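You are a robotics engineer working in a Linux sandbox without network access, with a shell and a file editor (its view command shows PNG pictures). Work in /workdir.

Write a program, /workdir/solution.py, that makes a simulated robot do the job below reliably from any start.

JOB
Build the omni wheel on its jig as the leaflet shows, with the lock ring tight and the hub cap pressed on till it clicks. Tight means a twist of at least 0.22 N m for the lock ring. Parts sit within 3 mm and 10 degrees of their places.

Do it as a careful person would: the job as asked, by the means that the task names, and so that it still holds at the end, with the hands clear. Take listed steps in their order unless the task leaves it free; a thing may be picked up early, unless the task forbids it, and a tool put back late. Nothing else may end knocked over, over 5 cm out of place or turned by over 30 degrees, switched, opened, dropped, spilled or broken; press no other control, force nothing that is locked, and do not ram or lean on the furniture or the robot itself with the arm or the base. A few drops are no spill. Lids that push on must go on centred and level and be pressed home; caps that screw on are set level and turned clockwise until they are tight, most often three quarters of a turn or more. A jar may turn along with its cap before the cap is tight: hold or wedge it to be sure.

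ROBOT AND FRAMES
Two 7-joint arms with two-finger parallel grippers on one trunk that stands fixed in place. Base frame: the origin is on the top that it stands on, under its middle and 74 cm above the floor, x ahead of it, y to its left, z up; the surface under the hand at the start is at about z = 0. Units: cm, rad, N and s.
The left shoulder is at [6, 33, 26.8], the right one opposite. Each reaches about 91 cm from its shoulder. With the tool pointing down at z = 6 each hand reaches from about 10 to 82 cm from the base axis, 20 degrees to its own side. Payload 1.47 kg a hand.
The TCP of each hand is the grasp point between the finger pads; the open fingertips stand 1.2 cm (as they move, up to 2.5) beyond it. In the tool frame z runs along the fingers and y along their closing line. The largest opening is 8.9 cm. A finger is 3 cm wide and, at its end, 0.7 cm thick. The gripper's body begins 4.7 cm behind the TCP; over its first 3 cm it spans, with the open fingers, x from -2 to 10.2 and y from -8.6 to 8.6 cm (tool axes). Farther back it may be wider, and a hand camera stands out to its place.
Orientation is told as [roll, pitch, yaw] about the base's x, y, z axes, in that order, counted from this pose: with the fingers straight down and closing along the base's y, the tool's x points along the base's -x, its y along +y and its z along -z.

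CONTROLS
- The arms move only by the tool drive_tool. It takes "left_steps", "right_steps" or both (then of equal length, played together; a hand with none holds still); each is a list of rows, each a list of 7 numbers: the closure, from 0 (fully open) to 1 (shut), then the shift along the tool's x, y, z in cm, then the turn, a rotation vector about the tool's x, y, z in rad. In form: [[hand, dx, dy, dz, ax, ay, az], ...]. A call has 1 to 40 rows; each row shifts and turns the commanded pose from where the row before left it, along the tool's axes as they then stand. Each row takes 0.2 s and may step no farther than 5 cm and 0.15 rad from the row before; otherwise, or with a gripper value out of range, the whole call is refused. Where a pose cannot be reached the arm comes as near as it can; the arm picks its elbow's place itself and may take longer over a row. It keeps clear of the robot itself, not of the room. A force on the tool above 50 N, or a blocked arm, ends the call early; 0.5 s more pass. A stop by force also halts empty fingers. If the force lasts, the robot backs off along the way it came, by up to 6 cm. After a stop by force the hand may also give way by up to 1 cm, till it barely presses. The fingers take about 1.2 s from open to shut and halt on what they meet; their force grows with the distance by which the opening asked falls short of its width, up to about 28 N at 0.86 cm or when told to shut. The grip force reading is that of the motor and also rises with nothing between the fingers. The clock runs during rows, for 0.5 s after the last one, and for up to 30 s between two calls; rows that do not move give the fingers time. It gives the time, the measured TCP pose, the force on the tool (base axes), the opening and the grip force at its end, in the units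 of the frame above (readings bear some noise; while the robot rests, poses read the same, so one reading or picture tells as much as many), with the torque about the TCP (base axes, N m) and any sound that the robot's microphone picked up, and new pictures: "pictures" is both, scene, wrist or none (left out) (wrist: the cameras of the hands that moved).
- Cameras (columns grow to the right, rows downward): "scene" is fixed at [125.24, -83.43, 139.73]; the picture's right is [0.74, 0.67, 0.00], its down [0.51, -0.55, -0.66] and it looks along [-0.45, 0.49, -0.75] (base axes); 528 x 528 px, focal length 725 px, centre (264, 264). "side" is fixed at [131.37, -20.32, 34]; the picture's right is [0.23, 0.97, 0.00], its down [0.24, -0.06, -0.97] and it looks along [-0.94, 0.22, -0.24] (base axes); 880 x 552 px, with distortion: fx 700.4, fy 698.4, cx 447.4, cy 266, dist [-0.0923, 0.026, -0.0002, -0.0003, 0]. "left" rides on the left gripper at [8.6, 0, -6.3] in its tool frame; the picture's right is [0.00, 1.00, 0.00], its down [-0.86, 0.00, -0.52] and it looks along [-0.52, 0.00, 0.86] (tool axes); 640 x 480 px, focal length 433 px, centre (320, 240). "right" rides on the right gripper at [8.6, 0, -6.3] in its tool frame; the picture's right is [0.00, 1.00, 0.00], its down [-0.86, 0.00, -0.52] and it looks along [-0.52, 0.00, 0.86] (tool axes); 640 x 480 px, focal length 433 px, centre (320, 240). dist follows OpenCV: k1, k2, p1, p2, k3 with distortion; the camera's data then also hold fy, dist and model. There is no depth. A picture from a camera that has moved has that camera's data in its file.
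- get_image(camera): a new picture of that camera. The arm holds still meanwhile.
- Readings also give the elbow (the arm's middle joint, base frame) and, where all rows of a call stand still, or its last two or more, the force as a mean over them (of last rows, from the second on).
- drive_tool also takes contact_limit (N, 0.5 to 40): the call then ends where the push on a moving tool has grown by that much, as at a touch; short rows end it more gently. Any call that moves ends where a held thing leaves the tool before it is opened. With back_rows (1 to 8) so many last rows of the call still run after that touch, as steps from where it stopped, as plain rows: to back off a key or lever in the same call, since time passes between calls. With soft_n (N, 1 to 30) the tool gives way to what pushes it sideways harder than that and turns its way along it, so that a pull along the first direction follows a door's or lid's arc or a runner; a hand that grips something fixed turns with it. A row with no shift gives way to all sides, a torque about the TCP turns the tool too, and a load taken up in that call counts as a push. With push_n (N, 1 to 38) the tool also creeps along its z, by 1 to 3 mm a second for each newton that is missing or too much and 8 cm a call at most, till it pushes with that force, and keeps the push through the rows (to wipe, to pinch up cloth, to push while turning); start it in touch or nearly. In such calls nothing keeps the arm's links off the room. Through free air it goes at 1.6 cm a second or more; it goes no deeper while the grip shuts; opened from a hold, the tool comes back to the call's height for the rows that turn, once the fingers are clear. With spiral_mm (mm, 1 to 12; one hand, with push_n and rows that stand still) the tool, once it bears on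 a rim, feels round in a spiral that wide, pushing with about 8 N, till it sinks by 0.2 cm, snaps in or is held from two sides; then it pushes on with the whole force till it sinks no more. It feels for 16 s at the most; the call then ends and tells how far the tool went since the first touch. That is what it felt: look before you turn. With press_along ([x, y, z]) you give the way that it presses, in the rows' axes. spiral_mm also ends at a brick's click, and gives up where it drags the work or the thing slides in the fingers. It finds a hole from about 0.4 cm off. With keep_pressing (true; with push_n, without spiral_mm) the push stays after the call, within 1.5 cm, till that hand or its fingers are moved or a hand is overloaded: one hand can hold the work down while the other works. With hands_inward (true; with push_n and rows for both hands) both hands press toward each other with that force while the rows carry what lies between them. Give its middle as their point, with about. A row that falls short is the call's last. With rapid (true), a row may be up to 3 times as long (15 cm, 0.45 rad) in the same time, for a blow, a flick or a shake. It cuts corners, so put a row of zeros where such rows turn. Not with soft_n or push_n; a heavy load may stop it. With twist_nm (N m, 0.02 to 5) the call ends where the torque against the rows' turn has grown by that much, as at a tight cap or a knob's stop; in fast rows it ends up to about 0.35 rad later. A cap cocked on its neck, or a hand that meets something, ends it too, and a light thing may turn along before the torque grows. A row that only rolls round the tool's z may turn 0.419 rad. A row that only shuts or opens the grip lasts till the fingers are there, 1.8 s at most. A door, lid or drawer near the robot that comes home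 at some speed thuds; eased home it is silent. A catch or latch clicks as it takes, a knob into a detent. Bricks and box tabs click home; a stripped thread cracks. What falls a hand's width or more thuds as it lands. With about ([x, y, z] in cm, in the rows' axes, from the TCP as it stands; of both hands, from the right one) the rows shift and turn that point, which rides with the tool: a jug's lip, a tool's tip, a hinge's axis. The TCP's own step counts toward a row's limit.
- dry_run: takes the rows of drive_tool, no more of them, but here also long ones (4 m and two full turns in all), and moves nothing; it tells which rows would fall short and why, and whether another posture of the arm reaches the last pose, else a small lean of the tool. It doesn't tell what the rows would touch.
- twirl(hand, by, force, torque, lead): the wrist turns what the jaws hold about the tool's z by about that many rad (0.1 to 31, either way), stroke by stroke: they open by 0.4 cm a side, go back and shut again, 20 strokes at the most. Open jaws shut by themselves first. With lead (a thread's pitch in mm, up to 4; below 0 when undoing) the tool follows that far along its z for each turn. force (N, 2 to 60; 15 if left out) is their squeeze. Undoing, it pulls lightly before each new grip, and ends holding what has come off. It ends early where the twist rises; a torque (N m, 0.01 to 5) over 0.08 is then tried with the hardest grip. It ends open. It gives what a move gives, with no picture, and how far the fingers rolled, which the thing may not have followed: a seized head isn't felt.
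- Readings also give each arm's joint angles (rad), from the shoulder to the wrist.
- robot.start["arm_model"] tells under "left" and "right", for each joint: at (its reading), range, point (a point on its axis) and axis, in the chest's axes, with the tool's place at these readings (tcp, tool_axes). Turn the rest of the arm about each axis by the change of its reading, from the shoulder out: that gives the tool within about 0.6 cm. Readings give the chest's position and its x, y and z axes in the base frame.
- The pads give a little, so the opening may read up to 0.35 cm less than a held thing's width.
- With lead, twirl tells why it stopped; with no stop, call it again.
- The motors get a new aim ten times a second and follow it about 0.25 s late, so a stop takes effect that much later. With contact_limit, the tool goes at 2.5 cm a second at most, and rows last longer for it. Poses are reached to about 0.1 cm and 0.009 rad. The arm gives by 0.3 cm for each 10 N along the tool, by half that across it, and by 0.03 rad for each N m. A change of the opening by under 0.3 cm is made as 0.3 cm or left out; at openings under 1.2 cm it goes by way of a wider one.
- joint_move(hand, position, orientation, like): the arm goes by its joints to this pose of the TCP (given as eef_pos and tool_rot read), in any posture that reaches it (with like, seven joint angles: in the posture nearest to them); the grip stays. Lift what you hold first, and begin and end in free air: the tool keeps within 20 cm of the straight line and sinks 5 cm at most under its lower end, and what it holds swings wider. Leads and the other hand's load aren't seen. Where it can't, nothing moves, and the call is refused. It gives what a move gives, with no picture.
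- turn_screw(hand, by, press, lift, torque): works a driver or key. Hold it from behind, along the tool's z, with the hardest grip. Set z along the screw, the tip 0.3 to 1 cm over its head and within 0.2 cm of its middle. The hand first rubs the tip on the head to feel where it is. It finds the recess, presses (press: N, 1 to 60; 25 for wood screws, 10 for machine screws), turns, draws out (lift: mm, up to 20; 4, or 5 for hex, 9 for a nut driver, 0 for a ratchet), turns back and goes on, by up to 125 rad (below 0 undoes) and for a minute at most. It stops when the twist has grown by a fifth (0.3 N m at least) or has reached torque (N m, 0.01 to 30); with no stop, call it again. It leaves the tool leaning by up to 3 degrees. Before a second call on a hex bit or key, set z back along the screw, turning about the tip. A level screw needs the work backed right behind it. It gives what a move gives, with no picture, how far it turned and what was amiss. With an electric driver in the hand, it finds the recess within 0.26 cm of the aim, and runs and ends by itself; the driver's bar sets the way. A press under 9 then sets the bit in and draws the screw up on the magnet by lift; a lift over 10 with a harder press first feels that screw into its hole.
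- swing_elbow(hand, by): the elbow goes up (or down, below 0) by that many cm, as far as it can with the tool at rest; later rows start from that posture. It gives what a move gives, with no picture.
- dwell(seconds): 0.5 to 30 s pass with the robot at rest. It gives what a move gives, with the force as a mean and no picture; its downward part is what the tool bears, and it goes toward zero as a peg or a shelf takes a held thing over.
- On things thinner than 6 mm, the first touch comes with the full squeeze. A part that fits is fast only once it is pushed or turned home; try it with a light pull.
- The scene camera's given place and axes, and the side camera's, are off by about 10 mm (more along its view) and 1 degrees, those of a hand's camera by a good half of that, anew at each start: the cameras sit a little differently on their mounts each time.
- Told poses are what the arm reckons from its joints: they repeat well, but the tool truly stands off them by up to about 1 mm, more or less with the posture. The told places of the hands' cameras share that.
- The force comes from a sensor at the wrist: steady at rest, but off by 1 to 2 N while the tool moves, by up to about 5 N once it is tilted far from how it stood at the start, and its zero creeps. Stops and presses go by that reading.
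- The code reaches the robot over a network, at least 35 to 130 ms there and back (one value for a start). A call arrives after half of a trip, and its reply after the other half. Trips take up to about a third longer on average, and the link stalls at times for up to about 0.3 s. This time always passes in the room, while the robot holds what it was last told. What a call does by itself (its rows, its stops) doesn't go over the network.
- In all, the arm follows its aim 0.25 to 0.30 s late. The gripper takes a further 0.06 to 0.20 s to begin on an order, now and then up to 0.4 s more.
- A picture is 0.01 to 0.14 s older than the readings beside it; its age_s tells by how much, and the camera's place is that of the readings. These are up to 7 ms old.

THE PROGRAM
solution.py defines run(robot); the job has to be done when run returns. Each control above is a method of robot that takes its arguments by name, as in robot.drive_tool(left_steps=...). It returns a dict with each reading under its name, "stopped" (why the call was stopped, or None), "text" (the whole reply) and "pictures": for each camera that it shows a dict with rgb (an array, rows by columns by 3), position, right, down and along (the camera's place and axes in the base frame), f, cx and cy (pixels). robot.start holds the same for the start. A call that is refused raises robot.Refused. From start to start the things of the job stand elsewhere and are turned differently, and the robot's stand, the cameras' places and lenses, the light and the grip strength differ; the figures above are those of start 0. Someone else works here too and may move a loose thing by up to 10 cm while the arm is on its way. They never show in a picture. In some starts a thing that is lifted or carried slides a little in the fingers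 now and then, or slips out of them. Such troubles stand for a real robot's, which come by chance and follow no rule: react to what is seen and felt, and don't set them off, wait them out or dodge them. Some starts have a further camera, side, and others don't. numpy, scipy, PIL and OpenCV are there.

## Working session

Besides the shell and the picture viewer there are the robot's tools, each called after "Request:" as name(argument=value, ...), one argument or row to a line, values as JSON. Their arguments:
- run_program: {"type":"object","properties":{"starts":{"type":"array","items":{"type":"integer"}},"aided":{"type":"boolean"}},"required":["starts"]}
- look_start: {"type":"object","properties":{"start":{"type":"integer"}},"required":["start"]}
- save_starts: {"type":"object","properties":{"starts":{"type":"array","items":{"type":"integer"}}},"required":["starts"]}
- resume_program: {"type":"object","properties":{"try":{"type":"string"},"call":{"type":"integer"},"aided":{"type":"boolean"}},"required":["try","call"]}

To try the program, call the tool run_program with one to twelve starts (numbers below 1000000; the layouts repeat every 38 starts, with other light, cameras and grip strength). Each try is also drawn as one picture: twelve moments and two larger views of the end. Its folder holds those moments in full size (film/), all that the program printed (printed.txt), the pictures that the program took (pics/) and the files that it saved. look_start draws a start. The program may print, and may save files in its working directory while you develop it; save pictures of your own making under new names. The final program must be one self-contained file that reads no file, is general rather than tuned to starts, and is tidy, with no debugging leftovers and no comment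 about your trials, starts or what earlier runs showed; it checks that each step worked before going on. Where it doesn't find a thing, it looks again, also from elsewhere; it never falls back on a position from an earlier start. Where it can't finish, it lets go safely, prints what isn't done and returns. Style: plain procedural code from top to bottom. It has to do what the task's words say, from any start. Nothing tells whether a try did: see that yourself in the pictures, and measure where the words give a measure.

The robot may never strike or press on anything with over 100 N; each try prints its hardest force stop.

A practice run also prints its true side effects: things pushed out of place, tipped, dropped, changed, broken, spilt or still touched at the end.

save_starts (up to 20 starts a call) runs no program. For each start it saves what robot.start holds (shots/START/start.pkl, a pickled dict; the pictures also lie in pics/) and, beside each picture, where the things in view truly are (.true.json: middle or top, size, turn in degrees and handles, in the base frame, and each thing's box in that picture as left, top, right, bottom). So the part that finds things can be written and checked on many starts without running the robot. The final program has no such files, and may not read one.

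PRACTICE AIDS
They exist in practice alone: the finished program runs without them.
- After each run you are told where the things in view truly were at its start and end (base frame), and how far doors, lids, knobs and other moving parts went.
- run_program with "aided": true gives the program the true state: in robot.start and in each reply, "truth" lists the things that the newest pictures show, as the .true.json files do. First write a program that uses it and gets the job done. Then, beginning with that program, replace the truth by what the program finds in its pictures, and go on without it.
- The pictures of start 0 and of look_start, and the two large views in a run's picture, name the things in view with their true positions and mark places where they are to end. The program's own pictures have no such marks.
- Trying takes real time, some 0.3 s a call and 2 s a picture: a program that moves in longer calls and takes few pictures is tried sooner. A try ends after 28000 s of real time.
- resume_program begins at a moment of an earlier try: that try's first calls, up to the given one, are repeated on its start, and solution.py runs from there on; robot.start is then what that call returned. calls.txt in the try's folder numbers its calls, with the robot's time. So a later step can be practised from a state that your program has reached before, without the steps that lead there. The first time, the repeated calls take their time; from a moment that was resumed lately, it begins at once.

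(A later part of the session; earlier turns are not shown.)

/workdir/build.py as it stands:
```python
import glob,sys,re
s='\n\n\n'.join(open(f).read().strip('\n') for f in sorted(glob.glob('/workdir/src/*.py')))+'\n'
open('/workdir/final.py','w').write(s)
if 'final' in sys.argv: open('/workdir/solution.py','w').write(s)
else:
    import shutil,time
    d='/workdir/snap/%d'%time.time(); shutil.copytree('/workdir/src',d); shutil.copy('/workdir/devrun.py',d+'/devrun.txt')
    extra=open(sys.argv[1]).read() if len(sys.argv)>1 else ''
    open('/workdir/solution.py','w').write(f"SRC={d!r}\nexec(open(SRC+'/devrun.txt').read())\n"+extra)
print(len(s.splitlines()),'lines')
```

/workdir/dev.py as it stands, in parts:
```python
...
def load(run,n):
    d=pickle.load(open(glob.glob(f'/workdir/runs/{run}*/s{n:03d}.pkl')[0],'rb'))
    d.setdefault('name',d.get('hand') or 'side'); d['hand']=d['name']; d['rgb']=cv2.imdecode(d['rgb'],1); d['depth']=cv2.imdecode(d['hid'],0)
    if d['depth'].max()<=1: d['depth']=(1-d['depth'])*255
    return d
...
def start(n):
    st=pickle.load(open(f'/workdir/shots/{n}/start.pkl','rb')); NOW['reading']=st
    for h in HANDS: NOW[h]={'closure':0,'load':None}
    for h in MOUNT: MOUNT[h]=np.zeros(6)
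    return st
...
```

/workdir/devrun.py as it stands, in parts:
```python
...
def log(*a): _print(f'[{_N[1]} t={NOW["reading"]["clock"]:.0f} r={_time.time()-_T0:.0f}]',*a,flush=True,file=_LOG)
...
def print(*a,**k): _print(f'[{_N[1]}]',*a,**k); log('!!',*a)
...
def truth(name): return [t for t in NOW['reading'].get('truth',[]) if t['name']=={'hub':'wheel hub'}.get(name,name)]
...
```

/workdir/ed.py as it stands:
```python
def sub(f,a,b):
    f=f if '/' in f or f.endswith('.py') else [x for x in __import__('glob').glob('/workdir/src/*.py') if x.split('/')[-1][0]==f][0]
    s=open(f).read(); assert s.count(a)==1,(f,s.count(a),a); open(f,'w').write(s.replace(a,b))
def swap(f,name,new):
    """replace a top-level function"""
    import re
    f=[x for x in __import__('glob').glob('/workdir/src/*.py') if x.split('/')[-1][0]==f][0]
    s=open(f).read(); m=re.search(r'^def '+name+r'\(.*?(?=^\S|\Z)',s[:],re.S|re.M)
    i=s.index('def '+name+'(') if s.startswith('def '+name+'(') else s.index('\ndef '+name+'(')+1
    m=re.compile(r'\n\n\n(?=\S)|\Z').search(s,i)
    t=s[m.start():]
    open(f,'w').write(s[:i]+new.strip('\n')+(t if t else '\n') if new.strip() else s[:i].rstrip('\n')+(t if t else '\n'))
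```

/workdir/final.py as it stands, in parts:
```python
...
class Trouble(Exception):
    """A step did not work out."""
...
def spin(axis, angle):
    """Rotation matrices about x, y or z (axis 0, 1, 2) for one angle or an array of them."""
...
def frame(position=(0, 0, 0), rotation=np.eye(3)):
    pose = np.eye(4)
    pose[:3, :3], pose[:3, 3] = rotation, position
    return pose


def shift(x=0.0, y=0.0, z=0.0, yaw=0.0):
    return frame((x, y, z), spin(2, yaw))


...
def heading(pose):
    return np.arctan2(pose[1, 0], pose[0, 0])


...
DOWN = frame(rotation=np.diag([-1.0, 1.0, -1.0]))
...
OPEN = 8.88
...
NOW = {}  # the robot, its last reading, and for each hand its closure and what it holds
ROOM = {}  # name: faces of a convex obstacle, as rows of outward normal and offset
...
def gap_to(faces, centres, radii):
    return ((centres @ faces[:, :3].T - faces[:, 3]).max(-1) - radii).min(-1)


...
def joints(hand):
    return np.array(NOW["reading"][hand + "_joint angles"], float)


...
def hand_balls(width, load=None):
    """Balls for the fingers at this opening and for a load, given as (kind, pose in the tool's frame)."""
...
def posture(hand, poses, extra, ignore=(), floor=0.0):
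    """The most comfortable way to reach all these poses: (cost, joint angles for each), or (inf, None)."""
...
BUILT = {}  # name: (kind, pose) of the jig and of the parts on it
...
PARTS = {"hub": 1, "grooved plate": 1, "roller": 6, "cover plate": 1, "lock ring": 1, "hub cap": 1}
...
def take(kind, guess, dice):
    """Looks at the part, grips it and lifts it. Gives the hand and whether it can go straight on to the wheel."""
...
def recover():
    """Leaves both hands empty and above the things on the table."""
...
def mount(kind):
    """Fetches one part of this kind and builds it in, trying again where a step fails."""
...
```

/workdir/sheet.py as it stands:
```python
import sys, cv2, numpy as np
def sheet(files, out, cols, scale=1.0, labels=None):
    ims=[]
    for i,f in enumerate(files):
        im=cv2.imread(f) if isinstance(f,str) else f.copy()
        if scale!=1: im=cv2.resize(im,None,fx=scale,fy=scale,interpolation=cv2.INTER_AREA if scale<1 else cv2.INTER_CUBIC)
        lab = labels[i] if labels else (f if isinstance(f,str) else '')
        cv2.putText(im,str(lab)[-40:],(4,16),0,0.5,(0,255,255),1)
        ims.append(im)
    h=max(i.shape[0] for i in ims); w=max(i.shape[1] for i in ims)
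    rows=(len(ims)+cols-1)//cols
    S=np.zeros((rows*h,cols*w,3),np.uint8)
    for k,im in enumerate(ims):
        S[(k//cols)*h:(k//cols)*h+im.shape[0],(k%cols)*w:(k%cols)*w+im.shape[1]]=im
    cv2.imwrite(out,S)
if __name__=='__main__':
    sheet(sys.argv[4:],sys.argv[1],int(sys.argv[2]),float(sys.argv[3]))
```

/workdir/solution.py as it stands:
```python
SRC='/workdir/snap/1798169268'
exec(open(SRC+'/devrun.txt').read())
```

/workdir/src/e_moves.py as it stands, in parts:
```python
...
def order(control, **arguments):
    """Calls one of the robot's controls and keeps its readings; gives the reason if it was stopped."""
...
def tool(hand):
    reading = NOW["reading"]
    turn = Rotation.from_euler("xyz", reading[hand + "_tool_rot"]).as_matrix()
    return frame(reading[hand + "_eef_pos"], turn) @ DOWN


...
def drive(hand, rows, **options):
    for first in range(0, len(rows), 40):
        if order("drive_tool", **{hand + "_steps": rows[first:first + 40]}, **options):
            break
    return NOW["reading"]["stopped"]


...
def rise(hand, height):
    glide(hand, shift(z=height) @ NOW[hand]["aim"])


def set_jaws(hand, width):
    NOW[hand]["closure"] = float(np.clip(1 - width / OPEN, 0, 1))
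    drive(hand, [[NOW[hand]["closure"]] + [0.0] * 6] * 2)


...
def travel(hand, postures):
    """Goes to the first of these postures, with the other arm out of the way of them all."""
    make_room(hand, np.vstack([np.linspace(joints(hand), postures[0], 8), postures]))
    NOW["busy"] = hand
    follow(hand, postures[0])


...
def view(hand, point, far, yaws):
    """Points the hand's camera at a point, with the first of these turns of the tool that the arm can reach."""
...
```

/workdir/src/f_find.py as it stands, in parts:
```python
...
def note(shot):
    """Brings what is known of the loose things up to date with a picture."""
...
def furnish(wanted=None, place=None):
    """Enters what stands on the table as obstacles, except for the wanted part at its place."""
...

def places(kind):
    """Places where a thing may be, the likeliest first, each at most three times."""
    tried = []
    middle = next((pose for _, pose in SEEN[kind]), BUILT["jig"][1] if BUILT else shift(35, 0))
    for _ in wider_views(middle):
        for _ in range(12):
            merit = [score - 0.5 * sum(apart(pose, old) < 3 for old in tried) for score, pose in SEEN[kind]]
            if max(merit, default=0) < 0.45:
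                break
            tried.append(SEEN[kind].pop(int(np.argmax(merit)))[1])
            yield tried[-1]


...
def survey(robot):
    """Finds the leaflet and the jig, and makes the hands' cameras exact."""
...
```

Request:
run_program(
  starts=[20,21,22,23,24,25,26,27,28,29,30,31],
  aided=true,
)

```text
start 20: the program ran to its end; ended at 840 s after 494 calls; force stops 0; side effects: none; picture: runs/020_start20/film.png
truly, at the start (base frame, cm): wheel hub middle [30.7, 20.9, 2.8], turned 127.0 degrees; grooved plate middle [-9.8, 19.0, 0.5], turned 12.0 degrees; cover plate middle [12.6, 14.3, 0.7], turned -107.0 degrees; roller middle [32.5, -24.6, 2.4], turned -107.0 degrees; roller middle [40.1, -27.0, 2.4], turned 73.0 degrees; roller middle [34.0, -19.8, 2.4], turned -107.0 degrees; roller middle [41.6, -22.3, 2.4], turned 73.0 degrees; roller middle [35.5, -15.0, 2.4], turned -107.0 degrees; roller middle [43.1, -17.4, 2.4], turned -107.0 degrees; lock ring middle [18.1, -8.9, 0.6], turned 66.0 degrees; hub cap middle [16.4, 0.3, 0.8], turned 39.0 degrees; wheel leaflet middle [51.9, 21.6, 13.3], turned -45.0 degrees; roller board middle [37.8, -21.0, 0.7], turned -17.0 degrees
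truly, at the end (base frame, cm): wheel hub middle [29.3, 1.1, 5.3], turned 70.0 degrees; grooved plate middle [29.3, 1.1, 4.1], turned 129.0 degrees; cover plate middle [29.3, 1.0, 5.3], turned -51.0 degrees; roller middle [27.5, -3.8, 4.3], turned -111.0 degrees; roller middle [34.4, 1.9, 4.3], turned 9.0 degrees; roller middle [24.2, 0.2, 4.3], turned -171.0 degrees; roller middle [32.6, -3.0, 4.3], turned -51.0 degrees; roller middle [31.2, 5.9, 4.3], turned 69.0 degrees; roller middle [26.0, 5.1, 4.3], turned -51.0 degrees; lock ring middle [29.3, 1.1, 6.5], turned 51.0 degrees; hub cap middle [29.3, 1.1, 8.2], turned 25.0 degrees; roller board middle [37.8, -21.1, 0.7], turned -17.0 degrees; wheel leaflet middle [51.9, 21.6, 13.3], turned -45.0 degrees
[493] The wheel is built.

start 21: the program ran to its end; ended at 411 s after 255 calls; force stops 0; side effects: none; picture: runs/020_start21/film.png
truly, at the start (base frame, cm): wheel hub middle [37.1, -18.2, 2.8], turned 17.0 degrees; grooved plate middle [25.5, 18.1, 0.5], turned -163.0 degrees; cover plate middle [44.5, 7.0, 0.7], turned 98.0 degrees; roller middle [29.2, -41.6, 2.4], turned 161.0 degrees; roller middle [26.5, -49.2, 2.4], turned -19.0 degrees; roller middle [33.9, -43.3, 2.4], turned 161.0 degrees; roller middle [31.3, -50.8, 2.4], turned -19.0 degrees; roller middle [38.7, -44.9, 2.4], turned 161.0 degrees; roller middle [36.1, -52.5, 2.4], turned 161.0 degrees; lock ring middle [11.0, -17.4, 0.6], turned -161.0 degrees; hub cap middle [34.6, -31.5, 0.8], turned 44.0 degrees; wheel leaflet middle [57.0, -24.9, 13.3], turned -91.0 degrees
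truly, at the end (base frame, cm): wheel hub middle [26.5, -20.0, 5.3], turned 30.0 degrees; grooved plate middle [33.1, -15.1, 2.3], turned 140.0 degrees; cover plate middle [44.5, 7.0, 0.7], turned 98.0 degrees; roller middle [29.2, -41.6, 2.4], turned 161.0 degrees; roller middle [26.5, -49.2, 2.4], turned -19.0 degrees; roller middle [33.9, -43.3, 2.4], turned 161.0 degrees; roller middle [31.3, -50.8, 2.4], turned -19.0 degrees; roller middle [38.7, -44.9, 2.4], turned 161.0 degrees; roller middle [36.1, -52.5, 2.4], turned 161.0 degrees; lock ring middle [11.0, -17.4, 0.6], turned -161.0 degrees; hub cap middle [34.6, -31.5, 0.8], turned 44.0 degrees; roller board middle [32.6, -47.0, 0.7], turned -109.0 degrees
[95] grooved plate: it slipped out of the fingers
[105] grooved plate: it isn't home
[105] grooved plate: no hand reaches it
[111] grooved plate: it is not where it seemed to be
[121] grooved plate: it is not where it seemed to be
[126] grooved plate: it is not where it seemed to be
[134] grooved plate: it is not where it seemed to be
[165] grooved plate: it is not where it seemed to be
[195] grooved plate: it is not where it seemed to be
[255] Stopped: the grooved plate could not be put on. Not put on: grooved plate, roller, cover plate, lock ring, hub cap.

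start 22: the program ran to its end; ended at 871 s after 590 calls; force stops 0; side effects: none; picture: runs/020_start22/film.png
truly, at the start (base frame, cm): wheel hub middle [15.7, -22.5, 2.8], turned 40.0 degrees; grooved plate middle [22.4, 3.0, 0.5], turned -41.0 degrees; cover plate middle [27.3, 24.9, 0.7], turned 105.0 degrees; roller middle [24.6, -35.2, 2.4], turned 173.0 degrees; roller middle [23.6, -43.1, 2.4], turned -7.0 degrees; roller middle [29.6, -35.8, 2.4], turned 173.0 degrees; roller middle [28.6, -43.7, 2.4], turned -7.0 degrees; roller middle [34.6, -36.4, 2.4], turned 173.0 degrees; roller middle [33.6, -44.3, 2.4], turned 173.0 degrees; lock ring middle [46.9, -42.5, 0.6], turned -171.0 degrees; hub cap middle [31.4, -26.1, 0.8], turned 34.0 degrees; wheel leaflet middle [53.5, -13.4, 13.3], turned -97.0 degrees; roller board middle [29.1, -39.8, 0.7], turned -97.0 degrees
truly, at the end (base frame, cm): wheel hub middle [31.5, -15.0, 5.3], turned 31.0 degrees; grooved plate middle [31.4, -15.0, 4.2], turned -89.0 degrees; cover plate middle [36.1, -6.0, 3.5], turned 98.0 degrees; roller middle [27.0, -17.8, 4.3], turned -149.0 degrees; roller middle [36.0, -17.6, 4.3], turned 151.0 degrees; roller middle [31.6, -20.2, 4.3], turned 92.0 degrees; roller middle [31.3, -9.8, 4.3], turned -89.0 degrees; roller middle [35.9, -12.3, 4.3], turned -149.0 degrees; roller middle [26.9, -12.4, 4.3], turned -29.0 degrees; lock ring middle [46.9, -42.5, 0.6], turned -171.0 degrees; hub cap middle [31.4, -26.1, 0.8], turned 34.0 degrees; roller board middle [29.2, -39.8, 0.7], turned -97.0 degrees
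[54] hub: the left hand fell short
[57] hub: no hand reaches it
[71] hub: the left hand fell short
[79] hub: joint_move was refused: it found no way there; nothing moved
[94] hub: the left hand fell short
[97] hub: no hand reaches it
[97] hub: no hand reaches it
[97] hub: no hand reaches it
[97] hub: no hand reaches it
[183] roller: it has been moved
[425] cover plate: it slipped out of the fingers
[443] cover plate: it slipped out of the fingers
[453] cover plate: it isn't home
[453] cover plate: no hand reaches it
[459] cover plate: it is not where it seemed to be
[463] cover plate: it is not where it seemed to be
[467] cover plate: it is not where it seemed to be
[467] cover plate: no hand reaches it
[494] cover plate: it is not where it seemed to be
[589] Stopped: the cover plate could not be put on. Not put on: cover plate, lock ring, hub cap.

start 23: the program ran to its end; ended at 925 s after 547 calls; force stops 0; side effects: none; picture: runs/020_start23/film.png
truly, at the start (base frame, cm): wheel hub middle [37.7, 9.0, 2.8], turned -7.0 degrees; grooved plate middle [-10.5, 18.9, 0.5], turned -135.0 degrees; cover plate middle [11.3, 15.6, 0.7], turned -141.0 degrees; roller middle [42.5, -18.7, 2.4], turned -145.0 degrees; roller middle [47.0, -25.3, 2.4], turned 35.0 degrees; roller middle [46.6, -15.9, 2.4], turned -145.0 degrees; roller middle [51.1, -22.5, 2.4], turned 35.0 degrees; roller middle [50.6, -13.0, 2.4], turned -145.0 degrees; roller middle [55.2, -19.5, 2.4], turned -145.0 degrees; lock ring middle [32.4, 14.7, 0.6], turned 35.0 degrees; hub cap middle [38.3, -7.4, 0.8], turned 35.0 degrees; wheel leaflet middle [47.9, 23.2, 13.3], turned -47.0 degrees; roller board middle [48.8, -19.2, 0.7], turned -55.0 degrees
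truly, at the end (base frame, cm): wheel hub middle [25.8, 4.6, 5.3], turned -48.0 degrees; grooved plate middle [25.9, 4.6, 4.1], turned 12.0 degrees; cover plate middle [25.9, 4.6, 5.3], turned -168.0 degrees; roller middle [30.9, 5.6, 4.3], turned 12.0 degrees; roller middle [22.4, 8.4, 4.3], turned -48.0 degrees; roller middle [20.7, 3.5, 4.3], turned 12.0 degrees; roller middle [29.3, 0.7, 4.3], turned -48.0 degrees; roller middle [24.2, -0.4, 4.3], turned 72.0 degrees; roller middle [27.5, 9.5, 4.3], turned 72.0 degrees; lock ring middle [25.8, 4.6, 6.5], turned 5.0 degrees; hub cap middle [25.8, 4.6, 8.2], turned -11.0 degrees; wheel leaflet middle [47.9, 23.2, 13.3], turned -47.0 degrees; roller board middle [48.7, -19.2, 0.7], turned -55.0 degrees
[95] grooved plate: no free way for the left arm
[118] grooved plate: it isn't home
[375] cover plate: it has been moved
[381] cover plate: joint_move was refused: it found no way there; nothing moved
[543] The wheel is built.

start 24: the program ran to its end; ended at 704 s after 460 calls; force stops 0; side effects: none; picture: runs/020_start24/film.png
truly, at the start (base frame, cm): wheel hub middle [32.6, -18.6, 2.8], turned 68.0 degrees; grooved plate middle [7.1, 14.9, 0.5], turned -63.0 degrees; cover plate middle [27.4, 23.7, 0.7], turned -49.0 degrees; roller middle [49.3, -23.9, 2.4], turned -148.0 degrees; roller middle [53.5, -30.7, 2.4], turned 32.0 degrees; roller middle [53.5, -21.3, 2.4], turned -148.0 degrees; roller middle [57.7, -28.1, 2.4], turned 32.0 degrees; roller middle [57.7, -18.6, 2.4], turned -148.0 degrees; roller middle [62.0, -25.3, 2.4], turned -148.0 degrees; lock ring middle [44.2, -10.5, 0.6], turned 15.0 degrees; hub cap middle [38.1, -26.1, 0.8], turned -83.0 degrees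; wheel leaflet middle [58.7, 9.4, 13.3], turned -46.0 degrees; roller board middle [55.6, -24.7, 0.7], turned -58.0 degrees
truly, at the end (base frame, cm): wheel hub middle [32.9, -2.5, 5.3], turned 70.0 degrees; grooved plate middle [32.9, -2.5, 4.1], turned -50.0 degrees; cover plate middle [32.9, -2.5, 5.3], turned -51.0 degrees; roller middle [34.7, 2.4, 4.3], turned 69.0 degrees; roller middle [31.0, -7.3, 4.3], turned -110.0 degrees; roller middle [38.0, -1.6, 4.3], turned -171.0 degrees; roller middle [27.7, -3.3, 4.3], turned -171.0 degrees; roller middle [36.2, -6.5, 4.3], turned 129.0 degrees; roller middle [29.6, 1.6, 4.3], turned 129.0 degrees; lock ring middle [32.9, -2.5, 6.5], turned 63.0 degrees; hub cap middle [32.9, -2.5, 8.2], turned -113.0 degrees; wheel leaflet middle [58.7, 9.4, 13.3], turned -46.0 degrees; roller board middle [55.6, -24.7, 0.7], turned -58.0 degrees
[458] The wheel is built.

start 25: the program ran to its end; ended at 730 s after 481 calls; force stops 0; side effects: none; picture: runs/020_start25/film.png
truly, at the start (base frame, cm): wheel hub middle [24.5, 1.0, 2.8], turned 159.0 degrees; grooved plate middle [42.5, 55.5, 0.5], turned 26.0 degrees; cover plate middle [53.8, 33.2, 0.7], turned -18.0 degrees; roller middle [31.4, -10.9, 2.4], turned -177.0 degrees; roller middle [31.7, -18.9, 2.4], turned 3.0 degrees; roller middle [36.4, -10.6, 2.4], turned -177.0 degrees; roller middle [36.7, -18.6, 2.4], turned 3.0 degrees; roller middle [41.4, -10.3, 2.4], turned -177.0 degrees; roller middle [41.8, -18.3, 2.4], turned -177.0 degrees; lock ring middle [24.9, 31.9, 0.6], turned 126.0 degrees; hub cap middle [42.5, -2.2, 0.8], turned -86.0 degrees; roller board middle [36.6, -14.6, 0.7], turned -87.0 degrees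; wheel leaflet middle [66.7, -0.9, 13.3], turned -89.0 degrees
truly, at the end (base frame, cm): wheel hub middle [41.5, 15.0, 5.3], turned 145.0 degrees; grooved plate middle [41.5, 15.0, 4.2], turned 25.0 degrees; cover plate middle [41.5, 15.0, 5.3], turned -95.0 degrees; roller middle [45.8, 12.0, 4.3], turned 145.0 degrees; roller middle [41.0, 9.9, 4.3], turned -94.0 degrees; roller middle [41.9, 20.2, 4.3], turned -95.0 degrees; roller middle [36.8, 12.8, 4.3], turned -155.0 degrees; roller middle [46.2, 17.2, 4.3], turned -155.0 degrees; roller middle [37.2, 18.0, 4.3], turned 145.0 degrees; lock ring middle [41.5, 15.0, 6.5], turned 75.0 degrees; hub cap middle [41.5, 15.0, 8.2], turned -70.0 degrees; wheel leaflet middle [66.7, -0.9, 13.3], turned -89.0 degrees; roller board middle [36.5, -14.6, 0.7], turned -87.0 degrees
[480] The wheel is built.

start 26: the program ran to its end; ended at 1046 s after 557 calls; force stops 0; side effects: none; picture: runs/020_start26/film.png
truly, at the start (base frame, cm): wheel hub middle [17.3, -3.3, 2.8], turned 77.0 degrees; grooved plate middle [14.6, 12.1, 0.5], turned 83.0 degrees; cover plate middle [38.9, -0.6, 0.7], turned 174.0 degrees; roller middle [10.5, -48.3, 2.4], turned -154.0 degrees; roller middle [13.9, -55.6, 2.4], turned 26.0 degrees; roller middle [15.0, -46.1, 2.4], turned -154.0 degrees; roller middle [18.4, -53.4, 2.4], turned 26.0 degrees; roller middle [19.5, -44.0, 2.4], turned -154.0 degrees; roller middle [23.0, -51.1, 2.4], turned -154.0 degrees; lock ring middle [2.4, -13.2, 0.6], turned 131.0 degrees; hub cap middle [25.7, -7.7, 0.8], turned -118.0 degrees; roller board middle [16.7, -49.8, 0.7], turned -64.0 degrees; wheel leaflet middle [47.4, -37.3, 13.3], turned -89.0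 degrees
truly, at the end (base frame, cm): wheel hub middle [21.5, -20.0, 5.3], turned 87.0 degrees; grooved plate middle [21.4, -20.0, 4.2], turned 87.0 degrees; cover plate middle [21.5, -20.0, 5.3], turned 147.0 degrees; roller middle [17.1, -17.2, 4.3], turned -34.0 degrees; roller middle [21.7, -14.9, 4.3], turned 87.0 degrees; roller middle [25.8, -22.9, 4.3], turned -33.0 degrees; roller middle [21.2, -25.3, 4.3], turned 87.0 degrees; roller middle [16.8, -22.4, 4.3], turned 27.0 degrees; roller middle [26.1, -17.7, 4.3], turned 28.0 degrees; lock ring middle [21.5, -20.0, 6.5], turned 139.0 degrees; hub cap middle [21.5, -20.0, 8.2], turned -132.0 degrees; wheel leaflet middle [47.4, -37.3, 13.3], turned -89.0 degrees; roller board middle [16.8, -49.7, 0.7], turned -64.0 degrees
[329] roller: joint_move was refused: it found no way there; nothing moved
[551] The wheel is built.

start 27: the program ran to its end; ended at 345 s after 203 calls; force stops 0; side effects: none; picture: runs/020_start27/film.png
truly, at the start (base frame, cm): wheel hub middle [40.6, -14.0, 2.8], turned -104.0 degrees; grooved plate middle [17.5, -3.8, 0.5], turned 178.0 degrees; cover plate middle [35.6, 5.3, 0.7], turned -115.0 degrees; roller middle [30.1, -46.0, 2.4], turned -150.0 degrees; roller middle [34.0, -53.0, 2.4], turned 30.0 degrees; roller middle [34.4, -43.5, 2.4], turned -150.0 degrees; roller middle [38.3, -50.5, 2.4], turned 30.0 degrees; roller middle [38.8, -41.1, 2.4], turned -150.0 degrees; roller middle [42.8, -48.0, 2.4], turned -150.0 degrees; lock ring middle [14.8, -42.2, 0.6], turned 120.0 degrees; hub cap middle [45.6, -26.8, 0.8], turned -134.0 degrees; wheel leaflet middle [59.6, -29.2, 13.3], turned -88.0 degrees; roller board middle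 [36.4, -47.0, 0.7], turned -60.0 degrees
truly, at the end (base frame, cm): wheel hub middle [24.5, -8.8, 1.6], turned -113.0 degrees; grooved plate middle [17.5, -3.8, 0.5], turned 178.0 degrees; cover plate middle [35.6, 5.3, 0.7], turned -115.0 degrees; roller middle [30.1, -46.0, 2.4], turned -150.0 degrees; roller middle [34.0, -53.0, 2.4], turned 30.0 degrees; roller middle [34.4, -43.5, 2.4], turned -150.0 degrees; roller middle [38.3, -50.5, 2.4], turned 30.0 degrees; roller middle [38.8, -41.1, 2.4], turned -150.0 degrees; roller middle [42.8, -48.0, 2.4], turned -150.0 degrees; lock ring middle [14.8, -42.2, 0.6], turned 120.0 degrees; hub cap middle [45.6, -26.8, 0.8], turned -134.0 degrees
[56] hub: it slipped out of the fingers
[66] hub: it isn't home
[70] hub: it is not where it seemed to be
[72] hub: no hand reaches it
[76] hub: it is not where it seemed to be
[80] hub: it is not where it seemed to be
[84] hub: it is not where it seemed to be
[108] hub: no hand reaches it
[120] hub: no hand reaches it
[153] hub: no hand reaches it
[171] hub: no hand reaches it
[176] hub: no hand reaches it
[188] hub: no hand reaches it
[203] Stopped: the hub could not be put on. Not put on: hub, grooved plate, roller, cover plate, lock ring, hub cap.

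start 28: the program ran to its end; ended at 779 s after 489 calls; force stops 0; side effects: none; picture: runs/020_start28/film.png
truly, at the start (base frame, cm): wheel hub middle [6.5, 12.8, 2.8], turned -41.0 degrees; grooved plate middle [-7.7, 21.2, 0.5], turned 20.0 degrees; cover plate middle [18.4, 22.0, 0.7], turned 83.0 degrees; roller middle [42.3, -11.1, 2.4], turned -117.0 degrees; roller middle [49.4, -14.8, 2.4], turned 63.0 degrees; roller middle [44.6, -6.6, 2.4], turned -117.0 degrees; roller middle [51.6, -10.4, 2.4], turned 63.0 degrees; roller middle [46.8, -2.2, 2.4], turned -117.0 degrees; roller middle [54.0, -5.8, 2.4], turned -117.0 degrees; lock ring middle [28.1, -23.5, 0.6], turned 96.0 degrees; hub cap middle [48.9, -29.2, 0.8], turned 157.0 degrees; wheel leaflet middle [52.8, 18.9, 13.3], turned -42.0 degrees; roller board middle [48.1, -8.5, 0.7], turned -27.0 degrees
truly, at the end (base frame, cm): wheel hub middle [25.8, 4.6, 5.3], turned -50.0 degrees; grooved plate middle [25.8, 4.5, 4.1], turned -50.0 degrees; cover plate middle [25.8, 4.6, 5.3], turned 70.0 degrees; roller middle [20.8, 3.6, 4.3], turned -170.0 degrees; roller middle [31.0, 5.4, 4.3], turned -170.0 degrees; roller middle [22.6, 8.5, 4.3], turned 130.0 degrees; roller middle [29.1, 0.5, 4.3], turned -50.0 degrees; roller middle [24.0, -0.3, 4.3], turned 70.0 degrees; roller middle [27.6, 9.4, 4.3], turned 69.0 degrees; lock ring middle [25.8, 4.6, 6.5], turned 81.0 degrees; hub cap middle [25.8, 4.6, 8.2], turned -173.0 degrees; roller board middle [48.1, -8.5, 0.7], turned -27.0 degrees; wheel leaflet middle [52.8, 18.9, 13.3], turned -42.0 degrees
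[59] hub: it has been moved
[488] The wheel is built.

start 29: the program ran to its end; ended at 772 s after 514 calls; force stops 0; side effects: none; picture: runs/020_start29/film.png
truly, at the start (base frame, cm): wheel hub middle [52.8, 14.2, 2.8], turned -9.0 degrees; grooved plate middle [72.9, 0.4, 0.5], turned -62.0 degrees; cover plate middle [75.0, -20.6, 0.7], turned 95.0 degrees; roller middle [37.6, 8.8, 2.4], turned 64.0 degrees; roller middle [30.4, 12.3, 2.4], turned -116.0 degrees; roller middle [35.4, 4.2, 2.4], turned 64.0 degrees; roller middle [28.2, 7.8, 2.4], turned -116.0 degrees; roller middle [33.2, -0.3, 2.4], turned 64.0 degrees; roller middle [26.0, 3.2, 2.4], turned 64.0 degrees; lock ring middle [45.6, -17.9, 0.6], turned -94.0 degrees; hub cap middle [27.8, -11.0, 0.8], turned 105.0 degrees; wheel leaflet middle [43.3, -36.0, 13.3], turned 180.0 degrees; roller board middle [31.8, 6.0, 0.7], turned 154.0 degrees
truly, at the end (base frame, cm): wheel hub middle [50.0, -6.5, 5.3], turned -65.0 degrees; grooved plate middle [50.0, -6.5, 4.2], turned 175.0 degrees; cover plate middle [50.0, -6.5, 5.3], turned 114.0 degrees; roller middle [47.8, -1.7, 4.3], turned -65.0 degrees; roller middle [53.0, -2.3, 4.3], turned 55.0 degrees; roller middle [44.9, -6.0, 4.3], turned 175.0 degrees; roller middle [52.2, -11.2, 4.3], turned -65.0 degrees; roller middle [47.1, -10.7, 4.3], turned -125.0 degrees; roller middle [55.2, -7.0, 4.3], turned -5.0 degrees; lock ring middle [50.0, -6.5, 6.5], turned -103.0 degrees; hub cap middle [50.0, -6.5, 8.2], turned 134.0 degrees; wheel leaflet middle [43.3, -36.0, 13.3], turned 180.0 degrees; roller board middle [31.8, 6.0, 0.7], turned 154.0 degrees
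[38] hub: no hand reaches it
[38] hub: no hand reaches it
[38] hub: no hand reaches it
[469] hub cap: the grip is not right
[513] The wheel is built.

start 30: the program ran to its end; ended at 885 s after 509 calls; force stops 0; side effects: none; picture: runs/020_start30/film.png
truly, at the start (base frame, cm): wheel hub middle [28.1, -13.9, 2.8], turned -103.0 degrees; grooved plate middle [22.3, 19.0, 0.5], turned -50.0 degrees; cover plate middle [53.7, 30.1, 0.7], turned -27.0 degrees; roller middle [27.8, -24.2, 2.4], turned 158.0 degrees; roller middle [24.6, -31.6, 2.4], turned -22.0 degrees; roller middle [32.4, -26.1, 2.4], turned 158.0 degrees; roller middle [29.3, -33.5, 2.4], turned -22.0 degrees; roller middle [37.0, -28.0, 2.4], turned 158.0 degrees; roller middle [34.0, -35.4, 2.4], turned 158.0 degrees; lock ring middle [27.5, -2.5, 0.6], turned 146.0 degrees; hub cap middle [53.0, -18.8, 0.8], turned -24.0 degrees; wheel leaflet middle [69.6, -11.3, 13.3], turned -92.0 degrees; roller board middle [30.8, -29.8, 0.7], turned -112.0 degrees
truly, at the end (base frame, cm): wheel hub middle [41.5, -5.0, 5.3], turned -95.0 degrees; grooved plate middle [41.5, -5.0, 4.2], turned -94.0 degrees; cover plate middle [41.5, -5.0, 5.3], turned -35.0 degrees; roller middle [36.8, -7.2, 4.3], turned 26.0 degrees; roller middle [45.8, -7.9, 4.3], turned -34.0 degrees; roller middle [46.3, -2.8, 4.3], turned -155.0 degrees; roller middle [42.0, 0.2, 4.3], turned -94.0 degrees; roller middle [37.3, -2.1, 4.3], turned 146.0 degrees; roller middle [41.2, -10.2, 4.3], turned 86.0 degrees; lock ring middle [41.5, -5.0, 6.5], turned 140.0 degrees; hub cap middle [41.5, -5.0, 8.2], turned -24.0 degrees; wheel leaflet middle [69.6, -11.3, 13.3], turned -92.0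 degrees; roller board middle [30.9, -29.8, 0.7], turned -112.0 degrees
[508] The wheel is built.

start 31: the program ran to its end; ended at 922 s after 493 calls; force stops 0; side effects: none; picture: runs/020_start31/film.png
truly, at the start (base frame, cm): wheel hub middle [15.8, -0.9, 2.8], turned 96.0 degrees; grooved plate middle [29.1, 12.2, 0.5], turned -77.0 degrees; cover plate middle [37.9, 30.4, 0.7], turned -138.0 degrees; roller middle [23.8, -24.3, 2.4], turned -179.0 degrees; roller middle [23.8, -32.3, 2.4], turned 1.0 degrees; roller middle [28.8, -24.2, 2.4], turned -179.0 degrees; roller middle [28.8, -32.2, 2.4], turned 1.0 degrees; roller middle [33.8, -24.1, 2.4], turned -179.0 degrees; roller middle [33.9, -32.1, 2.4], turned -179.0 degrees; lock ring middle [31.3, -13.7, 0.6], turned -66.0 degrees; hub cap middle [41.8, 10.1, 0.8], turned -60.0 degrees; wheel leaflet middle [68.5, -10.3, 13.3], turned -94.0 degrees; roller board middle [28.8, -28.2, 0.7], turned -89.0 degrees
truly, at the end (base frame, cm): wheel hub middle [41.5, -5.0, 5.3], turned 85.0 degrees; grooved plate middle [41.5, -5.0, 4.2], turned -94.0 degrees; cover plate middle [41.5, -5.0, 5.3], turned -155.0 degrees; roller middle [36.8, -7.3, 4.3], turned -155.0 degrees; roller middle [41.1, -10.2, 4.3], turned -95.0 degrees; roller middle [37.2, -2.1, 4.3], turned -35.0 degrees; roller middle [41.9, 0.2, 4.3], turned -94.0 degrees; roller middle [45.8, -7.9, 4.3], turned -33.0 degrees; roller middle [46.2, -2.8, 4.3], turned 26.0 degrees; lock ring middle [41.5, -5.0, 6.5], turned -78.0 degrees; hub cap middle [41.5, -5.0, 8.2], turned -75.0 degrees; wheel leaflet middle [68.5, -10.3, 13.3], turned -94.0 degrees; roller board middle [29.0, -28.2, 0.7], turned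 -89.0 degrees
[37] hub: no hand reaches it
[492] The wheel is built.
```

```bash
cd /workdir; for s in 21 22 27; do grep -A4 -B2 "left the tool" runs/020_start$s/log.txt | grep -v "fit take"| cut -c1-200; done; grep -h "left the tool" runs/01[89]*/log.txt | cut -c1-150
```

```text
[92 t=177 r=326]   fit seen_in_hand grooved plate [22] (25.67 18.11 -0.01 y16.8 t0.2) 0.77   err 0.07 0.01 -0.01 yaw -0 
[92 t=177 r=326]   fit seen_in_hand grooved plate [22] (25.67 18.11 -0.01 y16.8 t0.2) 0.78   err 0.07 0.01 -0.01 yaw -0 
[95 t=181 r=331]     joint_move {} (28.04 -16.79 15.61 y-54.8 t0.5) F [-0.9, -0.4, -2.4] T [0.04, -0.09, 0.0] stopped (right hand): the held thing left the tool
[95 t=181 r=331] !! grooved plate: it slipped out of the fingers
[105 t=194 r=340]   fit judge grooved plate [23, 24, 25] (26.35 -19.95 3.69 y90.5 t7.3) 0.06   err -6.75 -4.85 4.19 yaw 11 tilt 17 
[105 t=194 r=340] judge grooved plate False None
[105 t=194 r=340] !! grooved plate: it isn't home
[424 t=649 r=909]   fit seen_in_hand cover plate [85] (27.35 25.01 0.02 y44.5 t0.1) 0.80   err 0.05 0.01 0.02 yaw -0 
[424 t=649 r=909]   fit seen_in_hand cover plate [85] (27.34 25.01 0.02 y44.5 t0.1) 0.80   err 0.04 0.01 0.02 yaw -0 
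[425 t=651 r=912]     drive_tool {} (27.38 25.05 11.92 y164.6 t0.1) F [0.5, -0.2, 0.2] T [0.04, 0.06, 0.01] stopped in row 4 (right hand): the held thing left the tool
[425 t=651 r=912] !! cover plate: it slipped out of the fingers
[426 t=653 r=914] plan_grip cover plate (27.37 25.08 0.00 y0.0 t0.0) right tilt 0.0 direct True q [ 1.22  0.74 -0.    1.56  0.    0.84 -0.88]
[430 t=658 r=919]   fit locate cover plate [86] (27.31 25.30 0.00 y44.8 t0.0) 0.89   err 0.01 0.10 0.00 yaw -0 
[430 t=658 r=919] plan_grip cover plate (27.31 25.30 0.00 y44.8 t0.0) right tilt 0.0 direct True q [ 1.22  0.75 -0.    1.55  0.    0.84 -1.66]
--
[440 t=670 r=931]   fit seen_in_hand cover plate [88] (27.27 25.31 0.02 y44.7 t0.1) 0.81   err -0.03 0.01 0.02 yaw -0 
[440 t=670 r=931]   fit seen_in_hand cover plate [88] (27.27 25.31 0.02 y44.7 t0.1) 0.81   err -0.03 0.01 0.02 yaw -0 
[443 t=675 r=937]     joint_move {} (32.69 -12.05 15.92 y152.3 t0.2) F [-0.1, -0.1, -0.8] T [0.02, -0.01, 0.01] stopped (right hand): the held thing left the tool
[443 t=675 r=937] !! cover plate: it slipped out of the fingers
[453 t=689 r=949]   fit judge cover plate [89, 90, 91] (31.39 -15.01 4.85 y89.0 t7.8) 0.04   err -4.71 -9.01 5.55 yaw -9 tilt 27 
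[453 t=689 r=949] judge cover plate False None
[453 t=689 r=949] !! cover plate: it isn't home
[54 t=111 r=257]   fit seen_in_hand hub [13] (40.52 -13.87 -0.01 y16.1 t0.3) 0.92   err -0.08 0.13 -0.01 yaw 0 
[54 t=111 r=257]   fit seen_in_hand hub [13] (40.52 -13.87 -0.01 y16.1 t0.3) 0.92   err -0.08 0.13 -0.01 yaw 0 
[56 t=114 r=260]     joint_move {} (31.70 -24.77 13.85 y60.9 t0.2) F [0.1, 0.0, 0.4] T [-0.02, 0.03, 0.0] stopped (left hand): the held thing left the tool
[56 t=114 r=260] !! hub: it slipped out of the fingers
[66 t=130 r=270]   fit judge hub [14, 15, 16] (31.48 -24.81 2.72 y100.9 t6.9) 0.19   err 6.98 -16.01 4.32 yaw -26 tilt 108 
[66 t=130 r=270] judge hub False None
[66 t=130 r=270] !! hub: it isn't home
[365 t=507 r=563]     drive_tool {} (49.99 -24.56 11.60 y-90.3 t0.1) F [0.0, -0.8, 0.3] T [0.15, -0.01, 0.0] stopped in row 4 (right hand): the held t
[105 t=292 r=590]     joint_move {} (17.64 -3.57 15.06 y77.4 t0.7) F [-0.2, 0.1, -0.2] T [0.0, -0.03, 0.01] heard: thud | stopped (left hand): the hel
[98 t=173 r=259]     joint_move {} (31.54 -25.17 14.23 y119.9 t0.0) F [-0.1, 0.2, 0.4] T [-0.04, -0.01, 0.0] stopped (right hand): the held thing left
[100 t=176 r=262]     joint_move {} (31.53 -25.17 14.23 y119.9 t0.0) F [0.0, 0.2, 0.5] T [-0.04, -0.01, 0.0] stopped (right hand): the held thing left
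[238 t=417 r=2129]     drive_tool {'contact_limit': 4} (39.92 -9.47 8.78 y102.1 t0.1) F [-0.4, 0.1, 1.6] T [-0.03, -0.06, 0.0] stopped in row 9 (right
```

```bash
cd /workdir && cat > /tmp/v1.py <<'E'
exec(open('/workdir/dev.py').read())
ims=[]
for run,ns in (('020_start21',(23,24,25)),('020_start22',(89,90,91)),('020_start27',(14,15,16))):
  for n in ns:
    d=load(run,n); ims.append(((d['rgb'][:,:,::-1]/255.)**.7*270).clip(0,255).astype(np.uint8))
  print([t for t in d['reading']['truth'] if t['tilt'] not in (0,90)])
sheet(ims,'/tmp/a.png',3,0.8)
E
python3 /tmp/v1.py; grep -A3 "left the tool" runs/019_start17/log.txt | cut -c1-260;  grep -B6 "left the tool" runs/019_start17/log.txt | cut -c1-200
```

```text
[{'name': 'grooved plate', 'centre': [33.1, -15.1, 2.3], 'size': [12.0, 12.6, 0.9], 'yaw': 140.0, 'tilt': 17, 'foot_top_z': [-0.5, 5.1]}]
[{'name': 'cover plate', 'centre': [36.1, -6.0, 3.5], 'size': [12.0, 12.6, 1.4], 'yaw': 98.0, 'tilt': 27, 'foot_top_z': [-0.7, 7.7]}]
[{'name': 'wheel hub', 'centre': [24.5, -8.8, 1.6], 'size': [4.3, 4.3, 5.6], 'yaw': -113.0, 'tilt': 108, 'foot_top_z': [-1.6, 4.9]}]
[238 t=417 r=2129]     drive_tool {'contact_limit': 4} (39.92 -9.47 8.78 y102.1 t0.1) F [-0.4, 0.1, 1.6] T [-0.03, -0.06, 0.0] stopped in row 9 (right hand): the held thing left the tool
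[238 t=417 r=2129] !! grooved plate: it slipped out of the fingers
[252 t=435 r=2141]   fit judge grooved plate [48, 49, 50] (39.93 -9.52 3.59 y133.8 t0.1) 0.46   err 0.03 -0.02 -0.11 yaw -0 
[252 t=435 r=2141] judge grooved plate True [-0.02 -0.04 -0.11  0.    0.    0.03]
[233 t=411 r=2123]   fit remeasure hub [46] (39.88 -9.53 2.50 y132.0 t0.0) 0.87   err -0.02 -0.03 0.00 yaw -2 
[233 t=411 r=2123]   fit remeasure hub [46] (39.89 -9.53 2.50 y132.5 t0.0) 0.86   err -0.01 -0.03 0.00 yaw -1 
[233 t=411 r=2123]   fit remeasure hub [46] (39.88 -9.53 2.50 y131.9 t0.0) 0.88   err -0.02 -0.03 0.00 yaw -2 
[236 t=413 r=2126]   fit seen_in_hand grooved plate [47] (39.88 -9.49 8.82 y12.4 t0.1) 0.74   err -0.02 0.01 0.02 yaw 0 
[236 t=413 r=2126]   fit seen_in_hand grooved plate [47] (39.88 -9.49 8.82 y12.4 t0.1) 0.75   err -0.02 0.01 0.02 yaw 0 
[236 t=413 r=2126] check_load [-0.01  0.   -0.01  0.    0.   -0.  ] w 6.78
[238 t=417 r=2129]     drive_tool {'contact_limit': 4} (39.92 -9.47 8.78 y102.1 t0.1) F [-0.4, 0.1, 1.6] T [-0.03, -0.06, 0.0] stopped in row 9 (right hand): the held thing left the tool
```

View /tmp/a.png

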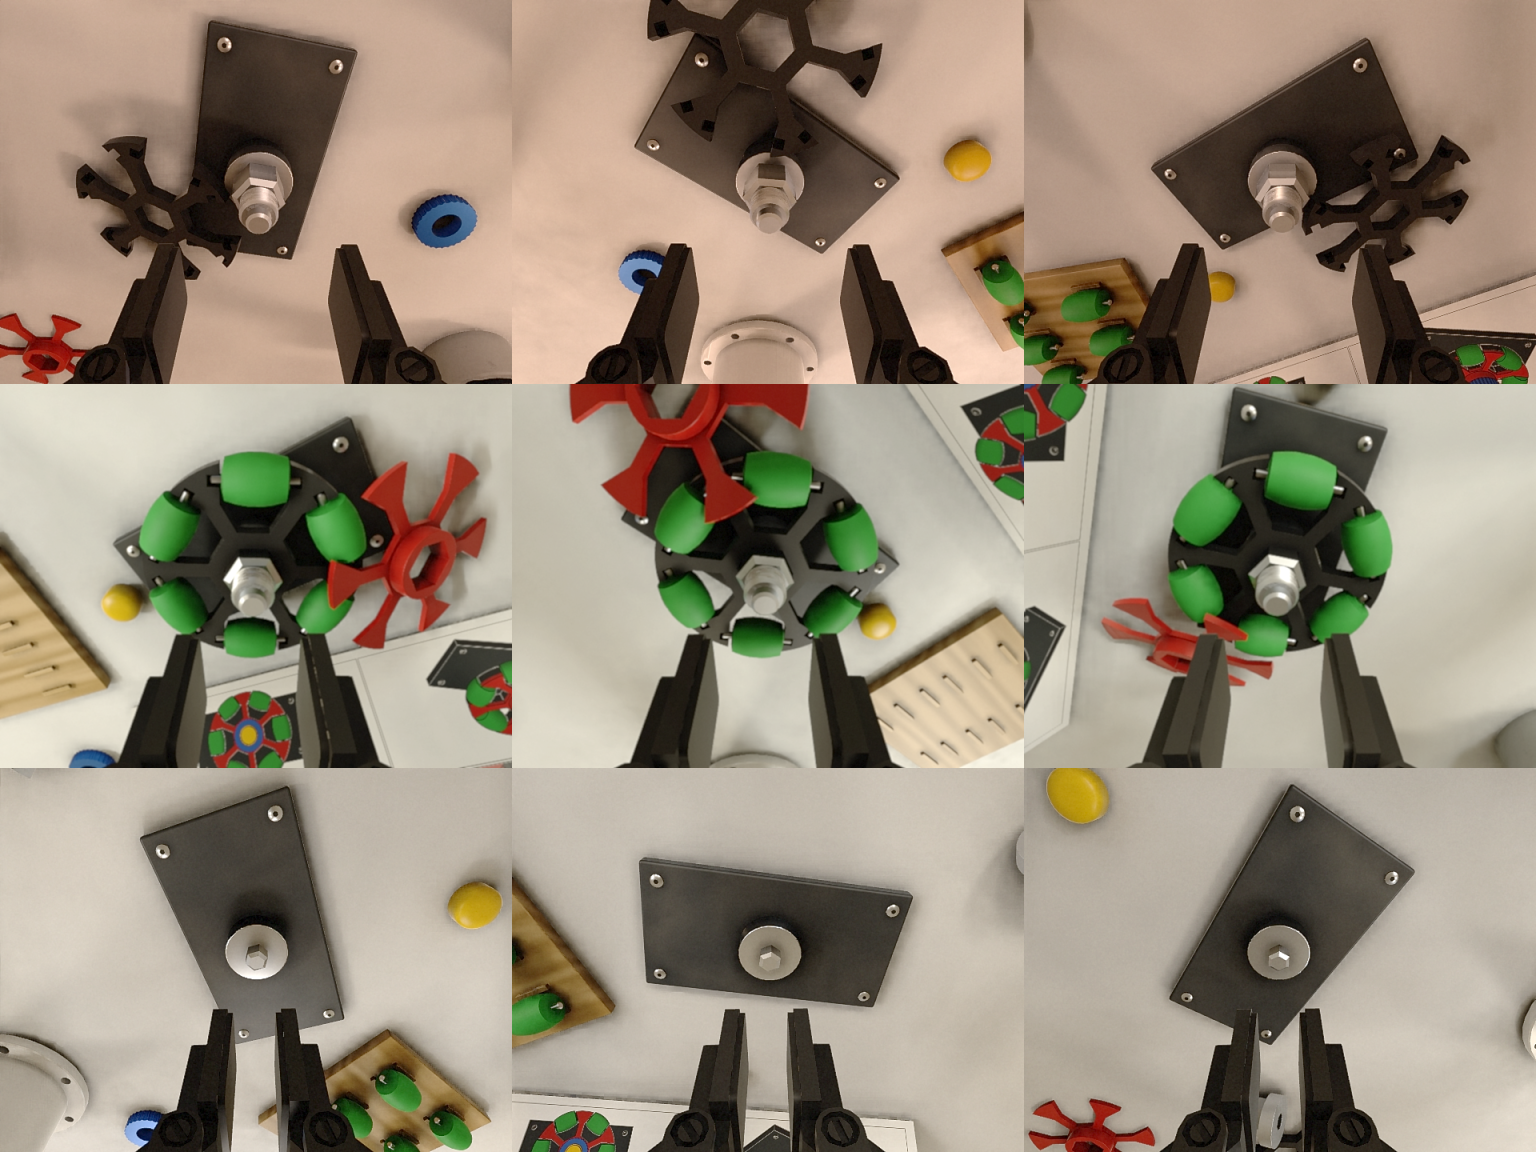

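```bash
cd /workdir && cat > /tmp/e3.py <<'E'
from ed import *
sub('f','''def places(kind):''','''def views_round(point, far):
    """Pictures of a point from three sides, by whichever hand gets there."""
    furnish()
    for hand in sorted(NOW["ready"], key=lambda hand: hand != NOW["busy"]):
        set_jaws(hand, OPEN)
        yaw, roll = heading(tool(hand) @ DOWN), joints(hand)[6]
        shots = [view(hand, point, far, yaw + roll - turn + np.array([0, 0.3, -0.3, 0.6, -0.6]))
                 for turn in np.copysign(1, roll) * np.array([2.0, 0.0, -2.0])]
        shots = [shot for shot in shots if shot]
        if len(shots) >= 2:
            return shots
    raise Trouble("no hand gets a look at it")


def places(kind):''')
E
PYTHONPATH=. python3 /tmp/e3.py; cat > x_drop.py <<'E'
def toss(hand,kind,aim,dice,tilt=0.0,fast=False):
    furnish()
    hold=np.linalg.inv(NOW[hand]['load'][1])
    for k in range(60):
        yaw=dice.uniform(0,6.28); z=dice.uniform(9.5,12)+3*(tilt>0)
        target=shift(*aim,z,yaw)@frame(rotation=spin(1,tilt*dice.choice([-1,1])))
        way=dice.uniform(0,6.28); step=np.array([np.cos(way),np.sin(way),0])*(4.5 if fast else 0.3)
        c,q=posture(hand,[shift(*(step*j))@target@hold for j in (-2,0,2)],hand_balls(8,NOW[hand]['load']),(),0)
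        if q is not None and c<3: break
    else: raise Trouble('no toss')
    travel(hand,q)
    s=tool(hand)[:3,:3].T@step
    rows=[[NOW[hand]['closure'] if j<0 else 0.0,*map(float,s),0,0,0] for j in range(4)]
    NOW[hand]['closure']=0.0; NOW[hand]['load']=None
    with contextlib.suppress(Trouble): drive(hand,rows)
    NOW[hand]['aim']=tool(hand)
    order('dwell',seconds=3)
    rise(hand,6)
    shots=views_round((*aim,2),30)
    log('DROP',kind,'aim',np.round(aim,1),[s['n'] for s in shots],[t for t in truth(kind) if kind!='roller' or t['centre'][2]!=2.4])
    T=[t for t in truth(kind) if kind!='roller']
    if T and np.hypot(*(np.array(T[0]['centre'][:2])-aim))>5:
        shots=views_round(T[0]['centre'],26); log('DROP',kind,'aim',T[0]['centre'][:2],[s['n'] for s in shots],truth(kind))
    for s in shots: note(s)
def run(robot):
  try:
    seed=int(abs(robot.start['left_eef_pos'][0]*1000+robot.start['right_eef_pos'][1]*77)); dice=np.random.default_rng(seed)
    survey(robot)
    stage=int(dice.choice([0,1,1,1,3,3,4,5])); log('stage',stage)
    kinds=list(PARTS)
    for kind in kinds[:stage]:
        for _ in range(PARTS[kind]): mount(kind)
    jig=BUILT['jig'][1]
    for i,kind in enumerate(kinds[stage:]):
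      for attempt,guess in zip(range(3),places(kind)):
        try:
            hand,_=take(kind,guess,lambda:0)
            for _ in range(200):
                a=dice.uniform(0,6.28); r=dice.uniform(0.5,7) if i==0 else dice.uniform(12,26)
                aim=jig[:2,3]+r*np.array([np.cos(a),np.sin(a)])
                furnish()
                if i==0 or min(gap_to(f,np.array([[*aim,0.3]]),0) for f in ROOM.values())>5 and np.linalg.norm(aim)>20: break
            toss(hand,kind,aim,dice,tilt=0.0 if i==0 or 'plate' in kind else dice.uniform(0.3,1.0),fast=dice.uniform()<0.6)
            break
        except Trouble as t:
            print(kind,t); recover()
  except Exception: traceback.print_exc(file=sys.stdout)
E
python3 build.py x_drop.py; grep "plan_grip\|!!" runs/020_start27/log.txt | cut -c1-110 | sed -n 3,14p
```

```text
1436 lines
[56 t=114 r=260] !! hub: it slipped out of the fingers
[66 t=130 r=270] !! hub: it isn't home
[66 t=130 r=271] plan_grip hub (31.69 -24.74 0.00 y0.0 t0.0) left tilt 0.0 direct True q [ 1.15  0.77  0.    1
[70 t=134 r=278] !! hub: it is not where it seemed to be
[72 t=134 r=315] !! hub: no hand reaches it
[72 t=134 r=316] plan_grip hub (25.31 -11.02 0.00 y0.0 t0.0) left tilt 0.0 direct True q [ 1.16  0.34  0.    2
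[76 t=150 r=327] !! hub: it is not where it seemed to be
[76 t=150 r=328] plan_grip hub (25.52 -9.36 0.00 y0.0 t0.0) left tilt 0.0 direct True q [ 1.14  0.3  -0.    2.
[80 t=155 r=335] !! hub: it is not where it seemed to be
[80 t=155 r=335] plan_grip hub (25.49 -9.29 0.00 y0.0 t0.0) left tilt 0.0 direct True q [ 1.14  0.3   0.    2.
[84 t=161 r=343] !! hub: it is not where it seemed to be
[108 t=195 r=420] !! hub: no hand reaches it
```

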